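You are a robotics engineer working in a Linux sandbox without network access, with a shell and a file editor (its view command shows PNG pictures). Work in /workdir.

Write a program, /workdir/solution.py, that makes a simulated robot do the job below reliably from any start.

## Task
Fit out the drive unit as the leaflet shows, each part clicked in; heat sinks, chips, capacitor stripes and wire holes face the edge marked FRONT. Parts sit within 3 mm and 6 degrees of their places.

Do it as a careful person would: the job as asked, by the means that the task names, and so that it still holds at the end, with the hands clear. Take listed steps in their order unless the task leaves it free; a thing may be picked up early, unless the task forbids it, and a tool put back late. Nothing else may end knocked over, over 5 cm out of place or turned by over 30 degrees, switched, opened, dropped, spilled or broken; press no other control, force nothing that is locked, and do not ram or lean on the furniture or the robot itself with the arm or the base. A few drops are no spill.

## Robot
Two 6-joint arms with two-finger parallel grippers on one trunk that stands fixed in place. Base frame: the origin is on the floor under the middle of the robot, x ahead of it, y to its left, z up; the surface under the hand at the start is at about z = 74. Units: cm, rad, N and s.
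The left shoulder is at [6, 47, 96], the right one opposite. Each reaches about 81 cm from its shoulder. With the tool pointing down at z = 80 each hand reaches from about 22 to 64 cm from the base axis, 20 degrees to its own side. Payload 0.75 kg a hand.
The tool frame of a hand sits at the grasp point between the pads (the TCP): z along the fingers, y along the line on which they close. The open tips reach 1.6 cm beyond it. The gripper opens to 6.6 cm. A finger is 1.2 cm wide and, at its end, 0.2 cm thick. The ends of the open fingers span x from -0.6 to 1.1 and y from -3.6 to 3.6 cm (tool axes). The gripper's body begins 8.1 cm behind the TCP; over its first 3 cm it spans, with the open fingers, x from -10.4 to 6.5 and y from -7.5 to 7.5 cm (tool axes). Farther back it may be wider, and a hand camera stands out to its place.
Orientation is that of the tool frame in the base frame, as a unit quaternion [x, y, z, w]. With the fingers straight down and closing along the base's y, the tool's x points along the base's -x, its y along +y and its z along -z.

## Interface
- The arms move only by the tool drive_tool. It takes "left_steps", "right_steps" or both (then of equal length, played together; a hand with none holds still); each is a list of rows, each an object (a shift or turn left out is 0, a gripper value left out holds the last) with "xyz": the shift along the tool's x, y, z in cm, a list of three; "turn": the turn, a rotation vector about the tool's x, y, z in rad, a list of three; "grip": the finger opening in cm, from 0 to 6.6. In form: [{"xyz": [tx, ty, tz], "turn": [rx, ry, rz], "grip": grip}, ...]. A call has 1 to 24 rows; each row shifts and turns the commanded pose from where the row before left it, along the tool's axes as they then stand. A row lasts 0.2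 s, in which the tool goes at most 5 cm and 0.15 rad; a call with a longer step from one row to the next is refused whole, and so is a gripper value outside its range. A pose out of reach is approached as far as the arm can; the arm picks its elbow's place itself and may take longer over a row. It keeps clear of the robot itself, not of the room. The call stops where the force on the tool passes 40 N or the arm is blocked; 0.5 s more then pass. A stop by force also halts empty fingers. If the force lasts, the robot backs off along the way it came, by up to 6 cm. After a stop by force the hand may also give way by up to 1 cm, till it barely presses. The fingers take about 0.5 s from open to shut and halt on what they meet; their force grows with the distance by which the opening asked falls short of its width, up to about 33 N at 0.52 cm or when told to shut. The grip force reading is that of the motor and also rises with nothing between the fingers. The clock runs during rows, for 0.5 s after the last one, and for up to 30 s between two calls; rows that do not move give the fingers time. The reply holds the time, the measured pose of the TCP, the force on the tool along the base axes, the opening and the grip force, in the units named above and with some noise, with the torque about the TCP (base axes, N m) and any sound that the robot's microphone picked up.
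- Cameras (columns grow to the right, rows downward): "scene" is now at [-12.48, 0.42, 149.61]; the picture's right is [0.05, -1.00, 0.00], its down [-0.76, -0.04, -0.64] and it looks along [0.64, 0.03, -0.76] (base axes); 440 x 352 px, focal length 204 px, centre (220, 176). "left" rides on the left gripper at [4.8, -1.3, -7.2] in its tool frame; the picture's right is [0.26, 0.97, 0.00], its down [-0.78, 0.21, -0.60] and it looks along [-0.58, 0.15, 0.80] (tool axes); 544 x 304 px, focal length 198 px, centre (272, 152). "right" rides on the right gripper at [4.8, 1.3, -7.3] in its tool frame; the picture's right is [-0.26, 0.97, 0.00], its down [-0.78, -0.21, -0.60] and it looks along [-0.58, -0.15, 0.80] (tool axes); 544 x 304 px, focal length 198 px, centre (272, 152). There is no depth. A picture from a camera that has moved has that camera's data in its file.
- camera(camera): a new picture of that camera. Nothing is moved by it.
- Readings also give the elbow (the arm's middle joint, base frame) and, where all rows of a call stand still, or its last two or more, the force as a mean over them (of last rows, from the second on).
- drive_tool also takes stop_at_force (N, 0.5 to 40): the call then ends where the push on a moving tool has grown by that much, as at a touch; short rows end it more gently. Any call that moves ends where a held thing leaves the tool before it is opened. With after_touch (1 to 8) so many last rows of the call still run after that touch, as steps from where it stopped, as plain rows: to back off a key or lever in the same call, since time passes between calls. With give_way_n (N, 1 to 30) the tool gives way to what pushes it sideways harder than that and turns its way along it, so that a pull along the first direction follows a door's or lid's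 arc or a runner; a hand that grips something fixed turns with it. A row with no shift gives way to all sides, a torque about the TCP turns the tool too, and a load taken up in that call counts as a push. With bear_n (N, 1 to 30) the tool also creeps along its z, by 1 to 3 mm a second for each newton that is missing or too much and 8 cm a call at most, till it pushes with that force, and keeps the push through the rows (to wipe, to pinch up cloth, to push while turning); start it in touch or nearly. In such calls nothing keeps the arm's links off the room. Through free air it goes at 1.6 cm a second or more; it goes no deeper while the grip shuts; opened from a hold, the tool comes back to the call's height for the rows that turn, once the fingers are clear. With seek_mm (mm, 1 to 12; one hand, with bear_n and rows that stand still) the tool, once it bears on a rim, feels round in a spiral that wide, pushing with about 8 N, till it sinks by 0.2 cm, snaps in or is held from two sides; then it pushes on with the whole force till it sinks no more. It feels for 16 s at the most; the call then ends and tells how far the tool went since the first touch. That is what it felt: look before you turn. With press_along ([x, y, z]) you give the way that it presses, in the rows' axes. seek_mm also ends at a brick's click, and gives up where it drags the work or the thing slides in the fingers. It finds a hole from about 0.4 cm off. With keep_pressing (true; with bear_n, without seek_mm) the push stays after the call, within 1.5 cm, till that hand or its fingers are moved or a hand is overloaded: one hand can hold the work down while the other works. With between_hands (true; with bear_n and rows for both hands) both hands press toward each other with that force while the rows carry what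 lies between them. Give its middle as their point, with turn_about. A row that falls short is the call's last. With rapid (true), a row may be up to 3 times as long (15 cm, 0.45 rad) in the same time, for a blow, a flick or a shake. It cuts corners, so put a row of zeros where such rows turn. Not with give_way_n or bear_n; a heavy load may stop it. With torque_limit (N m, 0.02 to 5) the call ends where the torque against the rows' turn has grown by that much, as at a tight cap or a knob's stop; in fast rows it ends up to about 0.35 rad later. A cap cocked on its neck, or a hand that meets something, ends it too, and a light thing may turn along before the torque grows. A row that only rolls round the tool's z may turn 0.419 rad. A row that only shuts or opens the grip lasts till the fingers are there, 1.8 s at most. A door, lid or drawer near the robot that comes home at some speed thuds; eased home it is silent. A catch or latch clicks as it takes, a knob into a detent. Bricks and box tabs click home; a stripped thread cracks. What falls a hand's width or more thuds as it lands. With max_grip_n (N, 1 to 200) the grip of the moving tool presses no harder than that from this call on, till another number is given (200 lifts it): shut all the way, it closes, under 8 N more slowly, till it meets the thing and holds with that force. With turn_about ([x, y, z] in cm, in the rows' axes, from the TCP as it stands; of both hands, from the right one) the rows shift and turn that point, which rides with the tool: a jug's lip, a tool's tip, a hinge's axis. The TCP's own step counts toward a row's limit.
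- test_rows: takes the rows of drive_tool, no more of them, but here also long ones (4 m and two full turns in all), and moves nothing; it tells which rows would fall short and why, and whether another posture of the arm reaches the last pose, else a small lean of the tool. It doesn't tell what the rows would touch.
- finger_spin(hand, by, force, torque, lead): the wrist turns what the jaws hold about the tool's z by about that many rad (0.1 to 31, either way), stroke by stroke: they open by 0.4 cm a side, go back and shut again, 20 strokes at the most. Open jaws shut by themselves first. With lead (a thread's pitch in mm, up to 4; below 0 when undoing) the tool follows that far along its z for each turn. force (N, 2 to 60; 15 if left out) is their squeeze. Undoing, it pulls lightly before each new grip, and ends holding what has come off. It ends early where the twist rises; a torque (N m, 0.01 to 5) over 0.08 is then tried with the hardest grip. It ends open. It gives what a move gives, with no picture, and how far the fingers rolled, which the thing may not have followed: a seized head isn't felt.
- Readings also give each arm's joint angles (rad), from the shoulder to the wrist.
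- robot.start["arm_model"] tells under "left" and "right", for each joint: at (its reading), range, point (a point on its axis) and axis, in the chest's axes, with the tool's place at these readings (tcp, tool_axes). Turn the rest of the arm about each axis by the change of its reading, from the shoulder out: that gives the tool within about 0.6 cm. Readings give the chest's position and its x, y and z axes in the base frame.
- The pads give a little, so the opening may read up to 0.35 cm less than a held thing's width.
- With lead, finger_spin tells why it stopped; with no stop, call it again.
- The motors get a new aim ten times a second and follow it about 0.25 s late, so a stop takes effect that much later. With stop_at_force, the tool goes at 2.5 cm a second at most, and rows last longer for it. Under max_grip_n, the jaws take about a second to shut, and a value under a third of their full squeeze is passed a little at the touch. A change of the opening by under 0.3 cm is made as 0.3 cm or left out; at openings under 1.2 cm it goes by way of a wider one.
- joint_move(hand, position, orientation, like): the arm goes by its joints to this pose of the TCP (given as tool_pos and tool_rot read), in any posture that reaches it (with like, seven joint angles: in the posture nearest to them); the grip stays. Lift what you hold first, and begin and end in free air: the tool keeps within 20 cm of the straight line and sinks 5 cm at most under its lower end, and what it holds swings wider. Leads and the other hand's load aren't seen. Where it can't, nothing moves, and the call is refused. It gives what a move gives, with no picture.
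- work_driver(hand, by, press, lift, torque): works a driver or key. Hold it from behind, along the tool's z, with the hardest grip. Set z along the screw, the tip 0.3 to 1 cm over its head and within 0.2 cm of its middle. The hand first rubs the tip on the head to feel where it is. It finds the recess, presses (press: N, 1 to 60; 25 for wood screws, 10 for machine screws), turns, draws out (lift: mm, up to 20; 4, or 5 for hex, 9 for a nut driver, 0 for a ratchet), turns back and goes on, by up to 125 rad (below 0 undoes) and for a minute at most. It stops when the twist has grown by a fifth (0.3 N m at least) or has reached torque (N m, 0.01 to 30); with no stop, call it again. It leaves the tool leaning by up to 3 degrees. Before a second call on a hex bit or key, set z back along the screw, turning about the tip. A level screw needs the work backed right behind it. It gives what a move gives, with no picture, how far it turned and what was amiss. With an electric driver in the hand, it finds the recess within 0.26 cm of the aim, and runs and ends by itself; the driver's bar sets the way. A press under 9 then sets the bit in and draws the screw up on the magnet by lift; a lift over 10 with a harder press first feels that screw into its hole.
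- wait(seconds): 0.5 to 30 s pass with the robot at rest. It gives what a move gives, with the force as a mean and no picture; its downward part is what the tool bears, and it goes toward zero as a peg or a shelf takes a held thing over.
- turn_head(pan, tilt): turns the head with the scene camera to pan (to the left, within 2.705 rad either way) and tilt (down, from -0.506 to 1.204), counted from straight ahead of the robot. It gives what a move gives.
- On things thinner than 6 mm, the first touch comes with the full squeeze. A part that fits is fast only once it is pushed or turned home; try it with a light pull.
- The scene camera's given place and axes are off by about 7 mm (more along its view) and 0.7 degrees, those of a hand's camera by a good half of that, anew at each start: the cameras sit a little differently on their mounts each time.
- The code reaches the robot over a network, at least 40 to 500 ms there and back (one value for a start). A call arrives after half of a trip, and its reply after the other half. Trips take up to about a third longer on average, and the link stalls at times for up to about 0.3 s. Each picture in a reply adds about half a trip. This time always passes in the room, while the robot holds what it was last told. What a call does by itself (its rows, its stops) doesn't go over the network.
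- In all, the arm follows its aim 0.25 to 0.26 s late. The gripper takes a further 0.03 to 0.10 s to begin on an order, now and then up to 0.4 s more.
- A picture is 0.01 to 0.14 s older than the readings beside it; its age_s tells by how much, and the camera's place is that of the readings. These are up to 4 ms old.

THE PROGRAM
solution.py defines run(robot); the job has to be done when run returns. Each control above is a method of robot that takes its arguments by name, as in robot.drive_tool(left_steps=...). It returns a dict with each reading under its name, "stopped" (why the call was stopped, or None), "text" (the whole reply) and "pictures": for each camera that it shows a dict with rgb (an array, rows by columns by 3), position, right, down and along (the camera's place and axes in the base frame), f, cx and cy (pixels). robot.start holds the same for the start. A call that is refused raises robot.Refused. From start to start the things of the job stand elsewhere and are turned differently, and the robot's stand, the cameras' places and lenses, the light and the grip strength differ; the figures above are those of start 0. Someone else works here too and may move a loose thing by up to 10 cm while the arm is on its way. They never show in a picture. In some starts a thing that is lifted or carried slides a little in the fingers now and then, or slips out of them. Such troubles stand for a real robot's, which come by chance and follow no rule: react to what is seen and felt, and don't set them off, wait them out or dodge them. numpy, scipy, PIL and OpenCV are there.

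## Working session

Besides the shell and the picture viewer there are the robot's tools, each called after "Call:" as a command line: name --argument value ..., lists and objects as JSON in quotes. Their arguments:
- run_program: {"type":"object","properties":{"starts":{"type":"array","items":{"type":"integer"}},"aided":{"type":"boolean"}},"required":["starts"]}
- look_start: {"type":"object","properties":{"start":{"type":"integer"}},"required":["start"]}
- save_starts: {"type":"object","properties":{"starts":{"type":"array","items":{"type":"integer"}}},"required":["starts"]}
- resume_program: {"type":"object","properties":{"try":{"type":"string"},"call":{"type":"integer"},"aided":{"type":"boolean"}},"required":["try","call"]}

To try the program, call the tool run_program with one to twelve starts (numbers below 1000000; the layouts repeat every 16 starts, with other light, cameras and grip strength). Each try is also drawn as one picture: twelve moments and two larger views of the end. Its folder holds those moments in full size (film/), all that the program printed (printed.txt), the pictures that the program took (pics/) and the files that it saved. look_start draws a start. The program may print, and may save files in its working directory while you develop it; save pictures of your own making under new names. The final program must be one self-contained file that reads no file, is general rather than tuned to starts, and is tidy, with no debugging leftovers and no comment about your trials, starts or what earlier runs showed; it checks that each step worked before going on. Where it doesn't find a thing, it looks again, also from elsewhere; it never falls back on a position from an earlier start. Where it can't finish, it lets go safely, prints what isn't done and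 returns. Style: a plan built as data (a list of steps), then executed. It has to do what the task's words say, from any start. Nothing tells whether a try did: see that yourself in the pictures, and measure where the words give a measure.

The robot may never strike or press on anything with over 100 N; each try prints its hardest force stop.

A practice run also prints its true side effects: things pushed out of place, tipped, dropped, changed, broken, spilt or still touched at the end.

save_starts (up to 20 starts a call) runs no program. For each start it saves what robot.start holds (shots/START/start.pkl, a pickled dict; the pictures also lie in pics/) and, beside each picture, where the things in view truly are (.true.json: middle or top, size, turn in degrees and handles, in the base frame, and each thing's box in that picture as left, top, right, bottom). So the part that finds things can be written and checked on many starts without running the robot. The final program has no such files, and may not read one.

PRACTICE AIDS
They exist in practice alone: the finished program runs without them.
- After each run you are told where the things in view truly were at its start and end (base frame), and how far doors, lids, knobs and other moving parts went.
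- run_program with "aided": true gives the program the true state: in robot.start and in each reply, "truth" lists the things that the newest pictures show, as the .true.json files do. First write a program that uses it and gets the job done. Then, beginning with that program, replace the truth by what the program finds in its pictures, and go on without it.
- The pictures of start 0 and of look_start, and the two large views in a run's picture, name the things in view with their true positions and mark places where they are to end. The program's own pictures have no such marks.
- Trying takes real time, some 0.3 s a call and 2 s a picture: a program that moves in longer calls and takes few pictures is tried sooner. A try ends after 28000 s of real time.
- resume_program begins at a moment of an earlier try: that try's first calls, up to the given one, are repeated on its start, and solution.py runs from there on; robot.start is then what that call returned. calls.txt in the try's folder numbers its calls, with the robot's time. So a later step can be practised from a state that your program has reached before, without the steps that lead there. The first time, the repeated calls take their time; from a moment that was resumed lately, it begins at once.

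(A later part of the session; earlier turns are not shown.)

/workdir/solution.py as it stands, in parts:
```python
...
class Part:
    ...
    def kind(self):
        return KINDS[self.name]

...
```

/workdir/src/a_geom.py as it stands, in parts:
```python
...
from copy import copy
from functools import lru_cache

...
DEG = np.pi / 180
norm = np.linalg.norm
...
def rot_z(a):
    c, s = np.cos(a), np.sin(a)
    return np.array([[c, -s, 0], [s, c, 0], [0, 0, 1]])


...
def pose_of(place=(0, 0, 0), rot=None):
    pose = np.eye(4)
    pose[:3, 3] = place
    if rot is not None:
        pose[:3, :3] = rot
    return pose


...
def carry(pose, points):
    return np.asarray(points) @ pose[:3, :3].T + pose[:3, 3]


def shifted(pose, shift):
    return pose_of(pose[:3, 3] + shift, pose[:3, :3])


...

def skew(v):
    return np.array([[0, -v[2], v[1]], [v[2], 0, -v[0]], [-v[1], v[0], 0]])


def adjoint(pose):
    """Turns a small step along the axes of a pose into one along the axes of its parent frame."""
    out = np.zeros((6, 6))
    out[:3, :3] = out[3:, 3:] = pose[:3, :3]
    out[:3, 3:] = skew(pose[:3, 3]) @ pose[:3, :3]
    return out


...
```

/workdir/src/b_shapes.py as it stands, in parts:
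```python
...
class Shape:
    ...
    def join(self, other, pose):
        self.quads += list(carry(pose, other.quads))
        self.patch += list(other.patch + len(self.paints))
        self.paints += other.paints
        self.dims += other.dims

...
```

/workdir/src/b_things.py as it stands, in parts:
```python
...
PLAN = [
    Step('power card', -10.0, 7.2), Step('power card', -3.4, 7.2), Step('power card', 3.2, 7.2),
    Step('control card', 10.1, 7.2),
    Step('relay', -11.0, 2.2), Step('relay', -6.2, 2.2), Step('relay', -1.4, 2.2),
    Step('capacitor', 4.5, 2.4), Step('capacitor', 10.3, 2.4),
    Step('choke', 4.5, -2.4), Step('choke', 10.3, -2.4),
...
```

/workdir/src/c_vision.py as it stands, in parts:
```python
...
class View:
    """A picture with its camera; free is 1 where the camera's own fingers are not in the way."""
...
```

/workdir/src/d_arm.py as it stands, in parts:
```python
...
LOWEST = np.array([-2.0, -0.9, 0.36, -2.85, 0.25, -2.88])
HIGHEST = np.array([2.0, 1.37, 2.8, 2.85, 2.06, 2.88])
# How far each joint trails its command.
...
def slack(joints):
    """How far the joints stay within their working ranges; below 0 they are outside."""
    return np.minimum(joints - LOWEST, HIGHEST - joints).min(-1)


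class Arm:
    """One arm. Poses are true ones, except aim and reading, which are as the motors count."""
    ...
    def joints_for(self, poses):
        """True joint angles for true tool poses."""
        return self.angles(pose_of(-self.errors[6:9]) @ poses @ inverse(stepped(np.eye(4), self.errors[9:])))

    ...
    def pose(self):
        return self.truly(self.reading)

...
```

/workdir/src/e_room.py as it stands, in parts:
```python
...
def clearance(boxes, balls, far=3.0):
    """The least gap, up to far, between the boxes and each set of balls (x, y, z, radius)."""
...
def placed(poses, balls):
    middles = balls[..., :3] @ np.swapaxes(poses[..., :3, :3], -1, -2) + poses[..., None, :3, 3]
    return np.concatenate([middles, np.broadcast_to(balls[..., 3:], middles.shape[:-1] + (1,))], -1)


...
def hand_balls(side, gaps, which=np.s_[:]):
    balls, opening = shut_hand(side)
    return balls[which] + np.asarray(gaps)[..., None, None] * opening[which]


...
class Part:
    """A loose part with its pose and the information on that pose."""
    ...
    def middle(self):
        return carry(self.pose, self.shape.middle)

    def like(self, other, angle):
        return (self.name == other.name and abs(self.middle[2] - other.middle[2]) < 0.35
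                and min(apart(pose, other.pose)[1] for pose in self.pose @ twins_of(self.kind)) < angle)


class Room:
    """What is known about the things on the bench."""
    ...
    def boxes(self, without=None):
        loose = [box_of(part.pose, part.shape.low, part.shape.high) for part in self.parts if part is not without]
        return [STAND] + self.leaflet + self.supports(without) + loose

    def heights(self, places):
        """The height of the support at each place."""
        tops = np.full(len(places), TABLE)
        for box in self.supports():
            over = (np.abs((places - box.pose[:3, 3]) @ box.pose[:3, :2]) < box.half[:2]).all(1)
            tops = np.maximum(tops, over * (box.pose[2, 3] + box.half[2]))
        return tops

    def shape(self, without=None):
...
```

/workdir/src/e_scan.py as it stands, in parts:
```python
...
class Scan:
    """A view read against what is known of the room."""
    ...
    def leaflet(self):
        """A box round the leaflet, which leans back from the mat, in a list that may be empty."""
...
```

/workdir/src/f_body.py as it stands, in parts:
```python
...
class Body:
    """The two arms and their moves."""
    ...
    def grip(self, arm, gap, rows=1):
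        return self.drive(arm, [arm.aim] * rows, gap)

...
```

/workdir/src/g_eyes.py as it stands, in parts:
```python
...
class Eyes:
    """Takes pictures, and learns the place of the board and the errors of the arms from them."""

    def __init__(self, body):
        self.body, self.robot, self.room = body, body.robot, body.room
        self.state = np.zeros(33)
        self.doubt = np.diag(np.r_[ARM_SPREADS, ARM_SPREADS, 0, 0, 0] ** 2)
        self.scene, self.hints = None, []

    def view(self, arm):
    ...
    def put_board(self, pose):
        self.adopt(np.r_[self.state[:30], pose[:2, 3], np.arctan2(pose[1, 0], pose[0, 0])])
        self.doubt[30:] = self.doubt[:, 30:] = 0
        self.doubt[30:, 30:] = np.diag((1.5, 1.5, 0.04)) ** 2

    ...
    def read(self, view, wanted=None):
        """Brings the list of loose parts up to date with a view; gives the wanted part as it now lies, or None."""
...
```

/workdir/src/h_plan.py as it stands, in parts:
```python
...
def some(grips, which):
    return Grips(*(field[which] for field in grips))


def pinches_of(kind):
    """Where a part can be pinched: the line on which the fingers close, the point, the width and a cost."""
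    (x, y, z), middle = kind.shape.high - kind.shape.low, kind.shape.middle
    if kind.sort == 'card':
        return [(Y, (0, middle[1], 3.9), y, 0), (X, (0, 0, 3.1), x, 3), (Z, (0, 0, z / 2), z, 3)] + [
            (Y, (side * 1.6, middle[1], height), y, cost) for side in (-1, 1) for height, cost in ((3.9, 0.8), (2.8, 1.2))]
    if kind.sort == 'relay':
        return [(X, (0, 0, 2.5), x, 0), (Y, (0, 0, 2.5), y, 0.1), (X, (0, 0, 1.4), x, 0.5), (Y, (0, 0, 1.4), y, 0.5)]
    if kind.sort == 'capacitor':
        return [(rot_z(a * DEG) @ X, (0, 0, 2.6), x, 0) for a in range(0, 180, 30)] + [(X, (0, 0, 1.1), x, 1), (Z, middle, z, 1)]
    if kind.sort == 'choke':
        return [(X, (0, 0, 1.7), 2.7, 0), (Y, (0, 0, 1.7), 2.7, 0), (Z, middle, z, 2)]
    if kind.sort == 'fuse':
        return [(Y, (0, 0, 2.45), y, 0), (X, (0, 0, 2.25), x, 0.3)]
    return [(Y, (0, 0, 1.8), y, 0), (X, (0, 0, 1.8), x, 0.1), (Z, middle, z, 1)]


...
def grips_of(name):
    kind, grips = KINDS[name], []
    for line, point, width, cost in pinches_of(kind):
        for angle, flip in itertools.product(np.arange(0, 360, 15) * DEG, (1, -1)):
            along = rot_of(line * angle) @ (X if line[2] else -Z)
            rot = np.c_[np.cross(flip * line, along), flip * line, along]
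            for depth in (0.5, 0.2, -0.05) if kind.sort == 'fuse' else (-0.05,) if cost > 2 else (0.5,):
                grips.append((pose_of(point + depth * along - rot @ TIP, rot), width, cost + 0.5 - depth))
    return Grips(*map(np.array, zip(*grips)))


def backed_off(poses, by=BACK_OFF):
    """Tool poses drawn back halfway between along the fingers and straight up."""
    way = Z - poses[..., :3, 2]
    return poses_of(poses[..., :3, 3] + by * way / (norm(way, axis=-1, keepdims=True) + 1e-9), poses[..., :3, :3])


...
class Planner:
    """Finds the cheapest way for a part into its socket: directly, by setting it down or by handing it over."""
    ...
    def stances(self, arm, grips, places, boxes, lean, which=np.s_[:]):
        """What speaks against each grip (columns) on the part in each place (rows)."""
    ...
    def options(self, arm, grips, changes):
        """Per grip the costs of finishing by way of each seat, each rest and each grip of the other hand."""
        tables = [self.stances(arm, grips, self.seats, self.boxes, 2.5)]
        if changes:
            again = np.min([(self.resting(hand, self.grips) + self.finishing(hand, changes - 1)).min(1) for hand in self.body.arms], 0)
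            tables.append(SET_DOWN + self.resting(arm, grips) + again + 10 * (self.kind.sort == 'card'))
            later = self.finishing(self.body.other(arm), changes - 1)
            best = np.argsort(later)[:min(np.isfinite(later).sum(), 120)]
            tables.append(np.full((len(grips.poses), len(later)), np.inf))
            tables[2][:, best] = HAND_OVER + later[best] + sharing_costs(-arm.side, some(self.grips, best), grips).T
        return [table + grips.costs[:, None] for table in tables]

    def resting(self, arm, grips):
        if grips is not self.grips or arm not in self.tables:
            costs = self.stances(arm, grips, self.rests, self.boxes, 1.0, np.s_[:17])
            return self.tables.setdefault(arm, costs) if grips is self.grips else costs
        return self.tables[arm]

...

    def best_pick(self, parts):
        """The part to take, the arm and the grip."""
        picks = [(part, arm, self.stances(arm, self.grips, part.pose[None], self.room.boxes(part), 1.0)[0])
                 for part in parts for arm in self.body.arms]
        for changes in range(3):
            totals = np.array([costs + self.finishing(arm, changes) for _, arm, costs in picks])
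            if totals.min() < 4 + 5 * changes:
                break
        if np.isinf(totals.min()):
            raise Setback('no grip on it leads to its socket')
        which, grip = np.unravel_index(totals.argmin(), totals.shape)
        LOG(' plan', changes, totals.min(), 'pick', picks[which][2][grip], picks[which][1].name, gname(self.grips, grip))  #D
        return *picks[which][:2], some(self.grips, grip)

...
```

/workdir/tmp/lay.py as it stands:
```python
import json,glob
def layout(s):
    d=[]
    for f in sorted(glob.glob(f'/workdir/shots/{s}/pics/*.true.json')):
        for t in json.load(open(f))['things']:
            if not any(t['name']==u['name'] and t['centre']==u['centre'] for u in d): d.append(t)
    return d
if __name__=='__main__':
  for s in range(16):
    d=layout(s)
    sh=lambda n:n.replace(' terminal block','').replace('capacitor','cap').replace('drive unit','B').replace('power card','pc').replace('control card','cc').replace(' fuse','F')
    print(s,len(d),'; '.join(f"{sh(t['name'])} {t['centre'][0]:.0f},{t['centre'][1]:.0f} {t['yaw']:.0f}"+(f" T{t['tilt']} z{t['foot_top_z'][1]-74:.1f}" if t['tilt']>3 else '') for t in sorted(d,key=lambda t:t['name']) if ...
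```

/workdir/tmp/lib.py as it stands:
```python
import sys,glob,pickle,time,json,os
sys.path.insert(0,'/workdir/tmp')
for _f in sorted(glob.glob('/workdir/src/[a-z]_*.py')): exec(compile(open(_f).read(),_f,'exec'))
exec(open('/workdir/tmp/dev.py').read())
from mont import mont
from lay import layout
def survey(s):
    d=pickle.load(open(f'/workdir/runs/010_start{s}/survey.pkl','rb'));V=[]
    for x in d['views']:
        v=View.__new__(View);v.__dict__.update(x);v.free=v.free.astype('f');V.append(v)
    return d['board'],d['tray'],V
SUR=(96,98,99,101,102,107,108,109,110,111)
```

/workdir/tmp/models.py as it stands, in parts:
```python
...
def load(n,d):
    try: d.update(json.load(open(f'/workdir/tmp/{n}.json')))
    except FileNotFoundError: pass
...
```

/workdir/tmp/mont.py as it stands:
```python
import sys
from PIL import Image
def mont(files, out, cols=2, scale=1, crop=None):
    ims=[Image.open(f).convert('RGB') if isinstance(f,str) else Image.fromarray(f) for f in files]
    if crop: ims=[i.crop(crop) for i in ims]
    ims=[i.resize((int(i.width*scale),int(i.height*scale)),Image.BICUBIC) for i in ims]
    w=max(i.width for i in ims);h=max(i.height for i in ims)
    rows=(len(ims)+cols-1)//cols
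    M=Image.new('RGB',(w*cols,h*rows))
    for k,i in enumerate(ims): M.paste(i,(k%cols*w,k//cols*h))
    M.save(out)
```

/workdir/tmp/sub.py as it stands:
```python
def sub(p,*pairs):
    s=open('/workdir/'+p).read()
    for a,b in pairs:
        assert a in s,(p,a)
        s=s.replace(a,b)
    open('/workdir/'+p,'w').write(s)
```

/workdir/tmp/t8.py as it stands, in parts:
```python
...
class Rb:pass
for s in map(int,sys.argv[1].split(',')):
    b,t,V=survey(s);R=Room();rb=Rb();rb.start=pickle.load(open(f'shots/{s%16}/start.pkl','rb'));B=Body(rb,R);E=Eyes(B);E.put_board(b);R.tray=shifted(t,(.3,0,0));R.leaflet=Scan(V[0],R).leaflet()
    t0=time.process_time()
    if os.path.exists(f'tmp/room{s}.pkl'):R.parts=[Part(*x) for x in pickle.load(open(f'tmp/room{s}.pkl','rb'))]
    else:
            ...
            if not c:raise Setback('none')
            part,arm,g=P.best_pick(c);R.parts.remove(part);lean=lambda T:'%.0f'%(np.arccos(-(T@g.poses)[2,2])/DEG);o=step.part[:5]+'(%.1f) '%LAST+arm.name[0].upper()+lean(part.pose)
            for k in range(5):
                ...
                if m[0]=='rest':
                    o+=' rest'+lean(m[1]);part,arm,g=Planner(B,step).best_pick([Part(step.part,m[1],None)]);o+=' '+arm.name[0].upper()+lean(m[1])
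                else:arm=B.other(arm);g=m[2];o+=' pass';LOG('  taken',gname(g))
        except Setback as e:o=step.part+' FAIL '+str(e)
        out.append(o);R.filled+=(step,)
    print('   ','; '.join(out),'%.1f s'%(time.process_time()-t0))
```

```bash
cd /workdir && sed -i 's/from functools import lru_cache/from functools import cached_property, lru_cache/' src/a_geom.py && python3 - <<'E'
exec(open('tmp/sub.py').read())
sub('src/h_plan.py',("tables = [self.stances(arm, grips, self.seats, self.boxes, 2.5)]","tables = [self.stances(arm, grips, self.seats, self.boxes, 2.5).T]"),("self.resting(arm, grips) + again","self.resting(arm, grips).T + again"))
E
sed -i '1i import os;os.environ["OMP_NUM_THREADS"]=os.environ["OPENBLAS_NUM_THREADS"]="1"' tmp/lib.py
python3 tmp/t8.py 96,98,99,101,102 > tmp/o1 2>&1 & python3 tmp/t8.py 107,108,109,110,111 > tmp/o2 2>&1; wait; tail -n 12 tmp/o1 tmp/o2
```

```text
==> tmp/o1 <==
96 16 {'relay': 1, '4-way terminal block': 1} read 5.3
    power(2.3) L44>45; power(1.0) L29>30; power(0.3) L17>15; contr(0.2) L2>0; relay(2.8) L0 rest0 R0>0; relay(2.9) L15 rest15 R0>0; relay FAIL none; capac(0.3) R15>15; capac(1.4) R30>30; choke(0.7) R15>15; choke(1.8) R30>30; blue (6.1) L0 pass>0; red f(5.2) L1 pass>0; yello(4.5) L0 pass>0; 3-way(0.3) R0>0; 5-way(0.7) R15>15; 2-way(1.4) R30>30; 4-way terminal block FAIL none 2.4 s
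98 16 {'red fuse': 1, 'yellow fuse': 1} read 5.4
    power(1.3) L25>30; power(4.5) L40>45; power(6.0) L42 pass>30; contr(6.0) L45 pass>30; relay(2.8) L45>45; relay FAIL no grip on it leads to its socket; relay FAIL no grip on it leads to its socket; capac(0.3) R15>15; capac(0.4) R0>0; choke(0.2) R1>0; choke(0.2) R0>0; blue (4.6) L30>60; red fuse FAIL none; yellow fuse FAIL none; 3-way(1.9) R30>30; 5-way(0.4) R0>0; 2-way(0.3) R1>0; 4-way(0.3) R0>0 2.6 s
99 18 {} read 6.1
    power(0.2) L2>0; power(0.2) L1>0; power(0.3) L16>15; contr(0.9) L29>30; relay(0.3) R15>15; relay(0.9) L15>15; relay(4.7) L47 rest45 L15>15; capac(1.9) R30>30; capac(6.7) R15 rest15 R45>45; choke(1.4) R30>30; choke FAIL no grip on it leads to its socket; blue fuse FAIL no grip on it leads to its socket; red fuse FAIL no grip on it leads to its socket; yellow fuse FAIL no grip on it leads to its socket; 3-way(0.3) R1>0; 5-way(2.2) R31>30; 2-way(0.6) R15>15; 4-way(1.8) R31>30 4.1 s
101 18 {} read 5.4
    power(0.9) L13>15; power(2.2) L28>30; power(6.0) L44 pass>30; contr(6.0) L45 pass>30; relay(1.7) L30>30; relay(5.3) L3 rest0 L45>45; relay FAIL no grip on it leads to its socket; capac(0.2) R1>0; capac(0.2) R0>0; choke(0.2) R1>0; choke(0.2) R0>0; blue (6.2) L15 pass>30; red f(4.8) L0 pass>15; yellow fuse FAIL no grip on it leads to its socket; 3-way(0.6) R15>15; 5-way(0.3) R1>0; 2-way(0.5) R1>0; 4-way(0.3) R0>0 3.7 s
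102 17 {'relay': 1} read 5.6
    power(6.1) L44 pass>30; power(6.0) L45 pass>30; power(6.0) L45 pass>30; contr(6.1) L45 pass>30; relay FAIL no grip on it leads to its socket; relay(4.8) L1 rest0 R30>30; relay(5.4) L16 pass>30; capac(0.2) R0>0; capac(0.2) R0>0; choke(0.5) R15>15; choke(2.1) R30>30; blue (8.3) L0 rest0 L45>45; red fuse FAIL no grip on it leads to its socket; yellow fuse FAIL no grip on it leads to its socket; 3-way(4.6) R0 rest0 L30>30; 5-way(3.5) R0 rest0 L15>15; 2-way(3.3) R1 rest0 L15>15; 4-way(0.7) R15>15 4.3 s

==> tmp/o2 <==
107 17 {'red fuse': 1} read 5.5
    power(0.2) L2>0; power(0.2) L1>0; power(5.1) L18 pass>30; contr(0.2) L1>0; relay(0.6) L15>15; relay(0.6) L15>15; relay(3.2) L0 rest0 L15>15; capac(1.0) R29>30; capac(3.2) R15 rest15 L15>15; choke(2.0) R30>30; choke(4.2) R0 rest0 L30>30; blue (4.6) L0 pass>0; red fuse FAIL none; yello(4.9) L0 pass>15; 3-way(0.3) R0>0; 5-way(0.3) R0>0; 2-way(0.9) R14>15; 4-way(5.1) R1 rest0 R30>30 3.0 s
108 16 {'relay': 1, '2-way terminal block': 1} read 4.6
    power(0.3) L13>15; power(1.4) L30>30; power(6.1) L45 pass>30; contr(6.0) L42 pass>30; relay(0.2) L0>0; relay(2.6) L45>45; relay FAIL none; capac(0.2) R1>0; capac(0.2) R1>0; choke(0.2) R0>0; choke(0.7) R15>15; blue (8.0) L0 rest0 L45>45; red f(5.0) L0 pass>15; yello(4.3) L15 pass>0; 3-way(0.9) R15>15; 5-way(0.3) R0>0; 2-way terminal block FAIL none; 4-way(0.3) R0>0 2.4 s
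109 15 {'5-way terminal block': 1, '2-way terminal block': 1, '4-way terminal block': 1} read 4.9
    power(1.0) L30>30; power(2.9) L46>45; power(7.0) L46 pass>45; contr(6.1) L45 pass>30; relay(0.3) L15>15; relay(1.0) L15>15; relay(5.6) L15 rest15 R45>45; capac(0.3) R15>15; capac(0.3) R14>15; choke(0.4) R14>15; choke(0.2) R0>0; blue (7.3) L0 rest0 L45>45; red f(7.4) L0 rest0 L45>45; yello(7.4) L0 rest0 L45>45; 3-way(2.3) R31>30; 5-way terminal block FAIL none; 2-way terminal block FAIL none; 4-way terminal block FAIL none 2.9 s
110 17 {'2-way terminal block': 1} read 5.4
    power(0.9) L28>30; power(2.6) L43>45; power(6.6) L44 pass>45; contr(6.0) L45 pass>30; relay(0.3) L15>15; relay(1.1) L30>30; relay(4.6) L30 rest30 R30>30; capac(0.3) R14>15; capac(0.2) R0>0; choke(0.2) R0>0; choke(2.0) R30>30; blue (7.1) L0 rest0 L45>45; red fuse FAIL no grip on it leads to its socket; yello(5.5) L5 pass>15; 3-way(1.8) R29>30; 5-way(0.7) L15>15; 2-way terminal block FAIL none; 4-way(1.0) R15>15 2.9 s
111 16 {'3-way terminal block': 1, '4-way terminal block': 1} read 4.7
    power(0.2) L2>0; power(0.8) L14>15; power(2.2) L30>30; contr(6.0) L44 pass>30; relay(0.2) L0>0; relay(0.2) L0>0; relay(1.2) L16>15; capac(0.2) R1>0; capac(0.2) R0>0; choke(0.2) R0>0; choke(0.2) R0>0; blue fuse FAIL no grip on it leads to its socket; red f(5.4) L13 pass>0; yello(4.8) L0 pass>0; 3-way terminal block FAIL none; 5-way(1.0) R15>15; 2-way(1.2) R16>15; 4-way terminal block FAIL none 2.2 s
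```

```bash
cd /workdir
cat > tmp/t9.py <<'E'
src=open('/workdir/tmp/t8.py').read();exec(src[:src.index('for s in map')])
for s in SUR:
    b,t,V=survey(s);R=Room();rb=Rb();rb.start=pickle.load(open(f'shots/{s%16}/start.pkl','rb'));B=Body(rb,R);E=Eyes(B);E.put_board(b);R.tray=shifted(t,(.3,0,0));R.leaflet=Scan(V[0],R).leaflet()
    R.parts=[Part(*x) for x in pickle.load(open(f'tmp/room{s}.pkl','rb')) if 'card' not in x[0]]
    for p in R.parts:
        i=[q.part for q in PLAN].index(p.name);R.filled=tuple(PLAN[:i]);P=Planner(B,PLAN[i]);G=P.grips
        c=min(P.stances(a,G,p.pose[None],R.boxes(p),1.).min() for a in B.arms)
        if c>2.5:
            a=B.arms[int(p.middle[1]<0)];T=p.pose@G.poses;ok=(slack(a.joints_for(T))>0)&(T[:,2,2]<.1);H=placed(T,hand_balls(a.side,G.widths+.7));low=H[...,2]-H[...,3]-74
            d=p.middle-a.shoulder;print(s,p.name,p.middle,'up',p.pose[2,:3],'dist %.1f'%norm(d[:2]),'cost %.1f'%c,'span',np.sort(norm(T[:,:3,3]-20*T[:,:3,2]-a.shoulder,axis=1)[low.min(1)>0])[0].round(1))
            L=[(round(np.arccos(-T[k,2,2])/DEG),round(low[k,:13].min(),1),round(low[k,13:].min(),2),round(float(clearance(R.leaflet,H[k])),1),round(float(clearance([x for x in R.boxes(p) if x is not BENCH][2:],H[k])),1),round(slack(a.joints_for(np.array([T[k],backed_off(T[k]),shifted(T[k],6*Z)]))).min(),2)) for k in np.flatnonzero(ok&(low[:,13:].min(1)>0))]
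            print('     lean,body,tip,leaflet,things,slack',[tuple(map(float,x)) for x in sorted(set(L))[:4]])
E
python3 tmp/t9.py
```

```text
98 relay [71.6  17.41 75.67] up [-0.   -0.01  1.  ] dist 72.0 cost inf span 56.8
     lean,body,tip,leaflet,things,slack []
98 relay [76.68 28.6  75.62] up [-0.01 -0.    1.  ] dist 73.0 cost inf span 59.6
     lean,body,tip,leaflet,things,slack []
99 red fuse [62.84 20.7  74.1 ] up [-0.  1.  0.] dist 62.6 cost inf span 56.9
     lean,body,tip,leaflet,things,slack [(15.0, 6.4, 0.02, 3.0, -0.1, 0.13), (15.0, 6.6, 0.02, 3.0, -0.0, 0.11)]
99 yellow fuse [75.24 31.68 74.36] up [0. 1. 0.] dist 70.9 cost inf span 67.6
     lean,body,tip,leaflet,things,slack []Traceback (most recent call last):
  File "/workdir/tmp/t9.py", line 10, in <module>
    d=p.middle-a.shoulder;print(s,p.name,p.middle,'up',p.pose[2,:3],'dist %.1f'%norm(d[:2]),'cost %.1f'%c,'span',np.sort(norm(T[:,:3,3]-20*T[:,:3,2]-a.shoulder,axis=1)[low.min(1)>0])[0].round(1))
                                                                                                                 ~~~~~~~~~~~~~~~~~~~~~~~~~~~~~~~~~~~~~~~~~~~~~~~~~~~~~~~~~~~~~~~~~~~~~^^^
IndexError: index 0 is out of bounds for axis 0 with size 0
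```

```bash
cd /workdir && python3 - <<'E'
exec(open('tmp/lib.py').read())
st=pickle.load(open('shots/0/start.pkl','rb'));m=st['arm_model']['left']
print([(j['at'],j['range']) for j in m['joints']] if 'joints' in m else m);a=Arm('left',st);print(a.joints)
for s in range(16):
    print(s,[(t['name'][:9],round(min(np.hypot(t['centre'][0]-6,t['centre'][1]-y) for y in(47,-47))),round((t['yaw']-np.degrees(np.arctan2(t['centre'][1]-47*np.sign(t['centre'][1]),t['centre'][0]-6)))%180),t['tilt']) for t in layout(s) if t['name'] not in('leaflet','drive unit') and min(np.hypot(t['centre'][0]-6,t['centre'][1]-y) for y in(47,-47))>67])
E
```

```text
{'at': [0.81123, 0.53163, 0.0, 1.14092, 0.00192, 1.48283, 0.80704], 'range': [[-3.05433, 3.05433], [-1.81514, 1.22173], [0.0, 0.0], [0.03491, 3.10669], [-3.05433, 3.05433], [-1.8326, 2.19911], [-3.05433, 3.05433]], 'point': [[6.0, 47.0, -4.81], [6.0, 47.0, 0.0], [6.0, 47.0, 0.0], [20.01, 32.25, 22.84], [33.71, 17.82, 20.81], [40.56, 10.61, 19.79], [40.44, 10.7, 9.32]], 'axis': [[0.0, 0.0, -1.0], [0.7252, 0.6886, 0.0], [0.0, 0.0, 0.0], [0.7252, 0.6886, 0.0], [-0.685, 0.7214, 0.1016], [0.725, 0.6887, -0.0019], [0.0108, -0.0087, 0.9999]], 'slides': [False, False, False, False, False, False, False], 'tcp': [40.35, 10.78, -0.18], 'tool_axes': [[-0.9999, 0.0033, 0.0101], [0.0033, 1.0, 0.0086], [-0.01, 0.0087, -0.9999]]}
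[-0.81  0.73  0.95 -0.    1.48 -0.81]
0 []
1 []
2 [('relay', 72, 115, 0), ('relay', 73, 125, 0)]
3 [('yellow fu', 71, 162, 90)]
4 [('three-way', 68, 8, 0)]
5 [('relay', 67, 65, 0)]
6 [('choke', 68, 84, 0), ('red fuse', 69, 102, 90), ('yellow fu', 68, 132, 90)]
7 []
8 []
9 []
10 [('three-way', 69, 153, 0)]
11 []
12 [('relay', 69, 160, 0)]
13 []
14 []
15 []
```

```bash
cd /workdir && python3 - <<'E'
exec(open('tmp/sub.py').read())
sub('src/d_arm.py',("2.0, 1.37, 2.8","2.0, 1.385, 2.8"))
sub('src/h_plan.py',("np.arange(0, 360, 15) * DEG, (1, -1)","np.arange(0, 360, 7.5) * DEG, (1, -1)"),("sum(), 120)","sum(), 160)"),
("(X, (0, 0, 2.25), x, 0.3)]","(X, (0, 0, 2.25), x, 0.3), (Z, (0.8, 0, z / 2), z, 3)]"),
('''        """The part to take, the arm and the grip."""
        picks = [(part, arm, self.stances(arm, self.grips, part.pose[None], self.room.boxes(part), 1.0)[0])
                 for part in parts for arm in self.body.arms]
''','''        """The part to take, the arm, the grip and by how much the shutting fingers have to turn the part."""
        picks, skews = [], np.arange(-36, 37, 9) * DEG
        for part, arm in itertools.product(parts, self.body.arms):
            corners = carry(part.pose, part.shape.quads.reshape(-1, 3))
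            sunk = (self.room.heights(corners) - corners[:, 2]).max()
            poses = pose_of(Z * sunk * (abs(sunk) < 0.5)) @ np.array([part.turned(skew) for skew in skews])
            costs = self.stances(arm, self.grips, poses, self.room.boxes(part), 1.0)
            picks += [(part, arm, skew, row + 2 * (skew != 0) + 10 * abs(skew)) for skew, row in zip(skews, costs)]
'''),("for _, arm, costs in picks","for _, arm, _, costs in picks"),("picks[which][2][grip],","picks[which][3][grip], 'skew', picks[which][2] / DEG,"),
("return *picks[which][:2], some(self.grips, grip)","return *picks[which][:2], some(self.grips, grip), picks[which][2]"))
sub('src/e_room.py',("    def like(self","""    def turned(self, angle):
        return pose_of(self.middle, rot_z(angle)) @ pose_of(-self.middle) @ self.pose

    def like(self"""))
sub('src/a_geom.py',("def skew(","def cross_matrix("),("skew(pose","cross_matrix(pose"))
sub('tmp/t8.py',("part,arm,g=P.b","part,arm,g,sk=P.b"),("part,arm,g=Pl","part,arm,g,sk=Pl"),("+lean(part.pose)","+lean(part.pose)+(' SKEW%.0f'%(sk/DEG) if sk else '')"),("out.append(o);","out+=[o]*('none' not in o and ('FAIL' in o or LAST>6.3 or 'SK' in o));"))
E
python3 tmp/t8.py 96,98,99,101,102 > tmp/o1 2>&1 & python3 tmp/t8.py 107,108,109,110,111 > tmp/o2 2>&1; wait; tail -n 12 tmp/o1 tmp/o2
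```

```text
==> tmp/o1 <==
96 16 {'relay': 1, '4-way terminal block': 1} read 0.0
     10.9 s
98 16 {'red fuse': 1, 'yellow fuse': 1} read 0.0
Traceback (most recent call last):
  File "/workdir/tmp/t8.py", line 32, in <module>
    out+=[o]*('none' not in o and ('FAIL' in o or LAST>6.3 or 'SK' in o));R.filled+=(step,)
         ~~~^^~~~~~~~~~~~~~~~~~~~~~~~~~~~~~~~~~~~~~~~~~~~~~~~~~~~~~~~~~~~
TypeError: can't multiply sequence by non-int of type 'numpy.bool'

==> tmp/o2 <==
107 17 {'red fuse': 1} read 0.0
     10.7 s
108 16 {'relay': 1, '2-way terminal block': 1} read 0.0
     9.0 s
109 15 {'5-way terminal block': 1, '2-way terminal block': 1, '4-way terminal block': 1} read 0.0
Traceback (most recent call last):
  File "/workdir/tmp/t8.py", line 32, in <module>
    out+=[o]*('none' not in o and ('FAIL' in o or LAST>6.3 or 'SK' in o));R.filled+=(step,)
         ~~~^^~~~~~~~~~~~~~~~~~~~~~~~~~~~~~~~~~~~~~~~~~~~~~~~~~~~~~~~~~~~
TypeError: can't multiply sequence by non-int of type 'numpy.bool'
```

```bash
cd /workdir && sed -i 's/out+=\[o\]\*(/out+=[o]*bool(/' tmp/t8.py && python3 - <<'E'
exec(open('tmp/sub.py').read())
sub('src/h_plan.py',('''        picks, skews = [], np.arange(-36, 37, 9) * DEG
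''','''        picks = []
'''),("def best_pick(self, parts):","def best_pick(self, parts, skews=(0,)):"),
("        for changes in range(3):\n            totals","        if len(skews) == 1 and min(costs.min() for *_, costs in picks) > 3.5:\n            return self.best_pick(parts, np.arange(-36, 37, 9) * DEG)\n        for changes in range(3):\n            totals"))
E
python3 tmp/t8.py 96,98,99,101,102 > tmp/o1 2>&1 & python3 tmp/t8.py 107,108,109,110,111 > tmp/o2 2>&1; wait; tail -n 12 tmp/o1 tmp/o2
```

```text
==> tmp/o1 <==
96 16 {'relay': 1, '4-way terminal block': 1} read 0.0
     8.4 s
98 16 {'red fuse': 1, 'yellow fuse': 1} read 0.0
    relay(10.2) L53 SKEW-18>52 6.7 s
99 18 {} read 0.0
    choke FAIL no grip on it leads to its socket; blue fuse FAIL no grip on it leads to its socket; red f(7.8) L15 pass>15; yello(10.3) L45 pass>15 13.6 s
101 18 {} read 0.0
    relay(10.7) R38 SKEW-27>38; yello(9.0) L30 pass>0 9.7 s
102 17 {'relay': 1} read 0.0
    relay FAIL no grip on it leads to its socket; red f(8.2) L45 pass>38 9.8 s

==> tmp/o2 <==
107 17 {'red fuse': 1} read 0.0
     7.8 s
108 16 {'relay': 1, '2-way terminal block': 1} read 0.0
     6.3 s
109 15 {'5-way terminal block': 1, '2-way terminal block': 1, '4-way terminal block': 1} read 0.0
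    power(6.9) L39 pass>45 5.0 s
110 17 {'2-way terminal block': 1} read 0.0
    power(6.3) L44 pass>38; red f(9.7) L30 pass>23 12.6 s
111 16 {'3-way terminal block': 1, '4-way terminal block': 1} read 0.0
    blue (9.9) L30 pass>38 11.6 s
```

```bash
cd /workdir && python3 - <<'E'
exec(open('tmp/lib.py').read())
for s,n in((99,'choke'),(99,'blue fuse'),(102,'relay'),(101,'relay')):
    for x in pickle.load(open(f'tmp/room{s}.pkl','rb')):
        p=Part(*x)
        if p.name==n:print(s,n,p.middle,p.pose[2,:3])
    print([(t['centre'],t['yaw'],t['tilt']) for t in layout(s%16) if t['name'] in(n,'drive unit','control card')])
E
```

```text
99 choke [ 38.15 -32.7   75.22] [ 0. -0.  1.]
99 choke [ 48.68 -35.11  75.12] [ 0. -0.  1.]
[([48.0, 2.0, 76.0], -4.0, 0), ([52.0, 22.0, 77.0], -90.0, 1), ([38.2, -33.0, 75.2], -49.0, 0), ([48.5, -35.3, 75.2], 28.0, 0)]
99 blue fuse [32.16 21.79 73.92] [0.   1.   0.01]
[([48.0, 2.0, 76.0], -4.0, 0), ([52.0, 22.0, 77.0], -90.0, 1), ([32.0, 21.7, 74.4], 124.0, 90)]
102 relay [36.41 33.81 76.14] [0.01 0.01 1.  ]
102 relay [51.37 38.49 75.5 ] [-1.    0.01  0.02]
[([50.8, -2.8, 76.0], -165.0, 0), ([52.0, 22.0, 77.0], -90.0, 1), ([36.3, 33.9, 75.8], -149.0, 0), ([62.0, 33.9, 75.8], -131.0, 0), ([51.3, 38.9, 74.9], -107.0, 90)]
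101 relay [38.1  11.27 75.71] [-0.01  1.    0.06]
101 relay [60.47 12.3  75.72] [-0.01 -0.    1.  ]
101 relay [61.14 -8.23 75.92] [0.01 0.   1.  ]
[([45.3, -4.8, 76.0], -90.0, 0), ([47.0, 22.0, 77.0], -90.0, 1), ([60.1, 12.5, 75.8], 99.0, 0), ([60.9, -8.3, 75.8], 100.0, 0), ([37.8, 11.4, 75.4], 1.0, 90)]
```

```bash
cd /workdir && python3 - <<'E'
exec(open('tmp/sub.py').read())
sub('src/h_plan.py',("return [(X, (0, 0, 1.7), 2.7, 0), (Y, (0, 0, 1.7), 2.7, 0), (Z, middle, z, 2)]",
"return [(rot_z(a * DEG) @ X, (0, 0, 1.75), 2.7, 0.5 * (a % 90 > 0)) for a in range(0, 180, 45)] + [(Z, middle, z, 2)]"),
("Z * sunk * (abs(sunk) < 0.5)","Z * sunk * (abs(sunk) < 0.8 and (part.kind.sort != 'card' or part.pose[2, 2] < 0.9))"))
E
cat > tmp/t9.py <<'E'
src=open('/workdir/tmp/t8.py').read();exec(src[:src.index('for s in map')])
for s in range(16):
    R=Room();rb=Rb();rb.start=pickle.load(open(f'shots/{s%16}/start.pkl','rb'));B=Body(rb,R);E=Eyes(B);b=[t for t in layout(s) if t['name']=='drive unit'][0];E.put_board(pose_of((*b['centre'][:2],74),rot_z(b['yaw']*DEG)))
    R.leaflet=Scan(View(rb.start['pictures']['scene']),R).leaflet();o=[]
    for i,step in enumerate(PLAN):
        R.filled=tuple(PLAN[:i]);P=Planner(B,step);G=P.grips
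        c=np.array([P.stances(a,G,P.seats,P.boxes,2.5)+G.costs for a in B.arms]);k=np.unravel_index(c.argmin(),c.shape)
        o.append('%s%.0f%s'%('LR'[k[0]],np.arccos(-G.poses[k[2],2,2])/DEG,'(%.0f)'%c.min() if c.min()>4 else ''))
        if c.min()>7:
          for a in B.arms:
            T=(P.seats[:,None]@G.poses).reshape(-1,4,4);ok=(slack(a.joints_for(T))>0)&(T[:,2,2]<.1);H=placed(T,hand_balls(a.side,np.tile(G.widths,len(P.seats))+.7));low=H[...,2]-H[...,3]-74
            L=[(round(np.arccos(-T[k,2,2])/DEG),round(float(clearance(P.boxes,H[k,:13])),1),round(float(clearance(P.boxes,H[k,13:])),1),round(slack(a.joints_for(np.array([T[k],backed_off(T[k]),shifted(T[k],6*Z)]))).min(),2)) for k in np.flatnonzero(ok)]
            print('     ',step,P.seats[0][:2,3],a.name,'lean,body,tip,slack',[tuple(map(float,x)) for x in sorted(set(L))[:4]])
    print(s,R.leaflet[0].pose[:2,3]-(15.4,0),' '.join(o))
E
python3 tmp/t9.py
```

```text
0 [61.76 -7.67] R0 R0 R0 L0 R0 R0 R0 R8 L0 R15 L8 R0 R0 R8 R0 R8 R22 L22
1 [60.95  1.41] L0 L0 L8 L22 L0 L0 L8 R15 R30 R8 R22 R0 R0 R0 R0 R0 R0 R8
2 [68.42 -1.15] L30 R45 R23 R15 L15 L30 R22 R8 R0 R0 R0 L0 L15 R8 L0 R8 R0 R0
3 [72.04  5.72] L0 L0 L8 L30 L0 L0 L8 L22 L38 R30 R38 L0 L8 L22 R0 R0 R15 R30
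4 [ 69.55 -15.96] L30 R30 R15 R8 L15 R23 R8 R0 R0 R0 R0 L8 R8 R0 L0 R0 R0 R0
5 [65.87 -7.12] L22 R30 R15 R0 L8 L15 R15 R0 R0 R0 R0 L0 L8 R0 L0 R0 R0 R0
      Step(part='relay', x=-11.0, y=2.2) [61.99 -2.08] left lean,body,tip,slack []
      Step(part='relay', x=-11.0, y=2.2) [61.99 -2.08] right lean,body,tip,slack [(45.0, -0.6, -0.7, 0.03), (45.0, -0.0, -0.5, 0.05), (45.0, 1.1, -0.7, 0.01), (45.0, 2.2, -0.3, 0.04)]
6 [73.98 -4.71] R38 R15 R0 R0 L0(inf) R30 R15 R8 R0 R8 R0 L45 R38 R23 L30 L15 L8 L0
7 [58.41  7.  ] L0 L0 R0 R0 L0 L0 L0 R0 R0 R0 R0 L0 L0 L0 L0 L0 L0 R0
8 [65.47 -8.3 ] R0 R8 R22 R38 R0 R0 R0 R15 R23 R8 R15 R0 R0 R0 R0 R0 R0 R8
      Step(part='power card', x=-3.4, y=7.2) [61.14  4.03] left lean,body,tip,slack [(45.0, 1.4, -0.1, 0.04), (45.0, 3.0, 0.0, 0.03), (52.0, -0.6, -0.2, 0.07), (52.0, 2.2, -0.1, 0.07)]
      Step(part='power card', x=-3.4, y=7.2) [61.14  4.03] right lean,body,tip,slack []
      Step(part='power card', x=3.2, y=7.2) [61.25 -2.57] left lean,body,tip,slack []
      Step(part='power card', x=3.2, y=7.2) [61.25 -2.57] right lean,body,tip,slack [(52.0, -0.6, -0.2, 0.03), (52.0, 2.5, -0.1, 0.03), (60.0, -2.6, 0.1, 0.04), (60.0, 1.2, -0.0, 0.04)]
9 [67.57 -2.51] L38 L0(inf) L0(inf) R45 L15 L22 L38 R30 R15 R22 R8 L0 L15 L22 L0 L8 R15 R0
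10 [74.6 -4.1] R30 R15 R0 R0 L8 L15 R8 R0 R0 R0 R0 L0 L8 R0 L0 L0 R0 R0
11 [67.49 10.  ] L0 L0 L0 L0 R0 R0 L8 L8 L15 L22 L22 R0 R0 R8 R0 R0 R15 R38
12 [ 69.24 -10.16] L15 R23 R8 R0 L0 L15 R8 R0 R0 R0 R0 L0 L8 R0 L0 L0 R0 R0
13 [68.96  2.35] L30 L45 R45 R30 L8 L22 L38 R15 R8 R8 R0 L0 L8 L22 L0 L0 R0 R0
14 [72.62  8.66] L22 L45 R38 R23 L8 L22 R22 R15 R0 R0 R0 L0 L8 R15 L0 L8 R0 R0
15 [60.59 -6.21] L8 R15 R0 R0 L0 L0 R0 R0 R0 R0 R0 L0 L0 R0 L0 L0 R0 R0
```

```bash
cd /workdir && python3 - <<'E'
s=open('tmp/t9.py').read().replace('range(16)','(6,9)').replace("sorted(set(L))[:4]","sorted(set(L),key=lambda x:-min(x[1],x[2],x[3]*10))[:5]").replace(".min(),2))",".min(),2),round(np.ptp(a.joints_for(np.array([T[k],backed_off(T[k]),shifted(T[k],6*Z)])),axis=0).max(),2),*[round(float(clearance(P.boxes,placed(W,hand_balls(a.side,G.widths[k%len(G.widths)]+.7)))),2) for W in(backed_off(T[k],2),backed_off(T[k]))])")
exec(s)
E
```

```text
      Step(part='relay', x=-11.0, y=2.2) [61.99 -2.08] left lean,body,tip,slack []
      Step(part='relay', x=-11.0, y=2.2) [61.99 -2.08] right lean,body,tip,slack [(45.0, 2.2, -0.3, 0.04, 0.21, 0.54, 2.62), (45.0, -0.0, -0.5, 0.05, 0.2, 0.37, 2.45), (60.0, -0.3, -0.7, 0.09, 0.24, -0.31, 2.27), (45.0, 1.1, -0.7, 0.01, 0.21, 0.2, 1.91), (45.0, -0.6, -0.7, 0.03, 0.2, -0.28, 1.62)]
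6 [73.98 -4.71] R38 R15 R0 R0 L0(inf) R30 R15 R8 R0 R8 R0 L45 R38 R23 L30 L15 L8 L0
      Step(part='power card', x=-3.4, y=7.2) [61.14  4.03] left lean,body,tip,slack [(60.0, 0.9, -0.0, 0.07, 0.17, 0.62, 3.0), (45.0, 3.0, 0.0, 0.03, 0.18, 0.51, 3.0), (45.0, 1.4, -0.1, 0.04, 0.17, 0.5, 3.0), (52.0, 2.2, -0.1, 0.07, 0.16, 0.53, 3.0), (68.0, -0.4, 0.1, 0.05, 0.18, 0.72, 3.0)]
      Step(part='power card', x=-3.4, y=7.2) [61.14  4.03] right lean,body,tip,slack []
      Step(part='power card', x=3.2, y=7.2) [61.25 -2.57] left lean,body,tip,slack []
      Step(part='power card', x=3.2, y=7.2) [61.25 -2.57] right lean,body,tip,slack [(68.0, 0.0, 0.1, 0.02, 0.2, 0.72, 3.0), (60.0, 1.2, -0.0, 0.04, 0.19, 0.62, 3.0), (52.0, 2.5, -0.1, 0.03, 0.18, 0.53, 3.0), (52.0, -0.6, -0.2, 0.03, 0.17, 0.54, 3.0), (60.0, -2.6, 0.1, 0.04, 0.18, -0.74, 2.7)]
9 [67.57 -2.51] L38 L0(inf) L0(inf) R45 L15 L22 L38 R30 R15 R22 R8 L0 L15 L22 L0 L8 R15 R0
```

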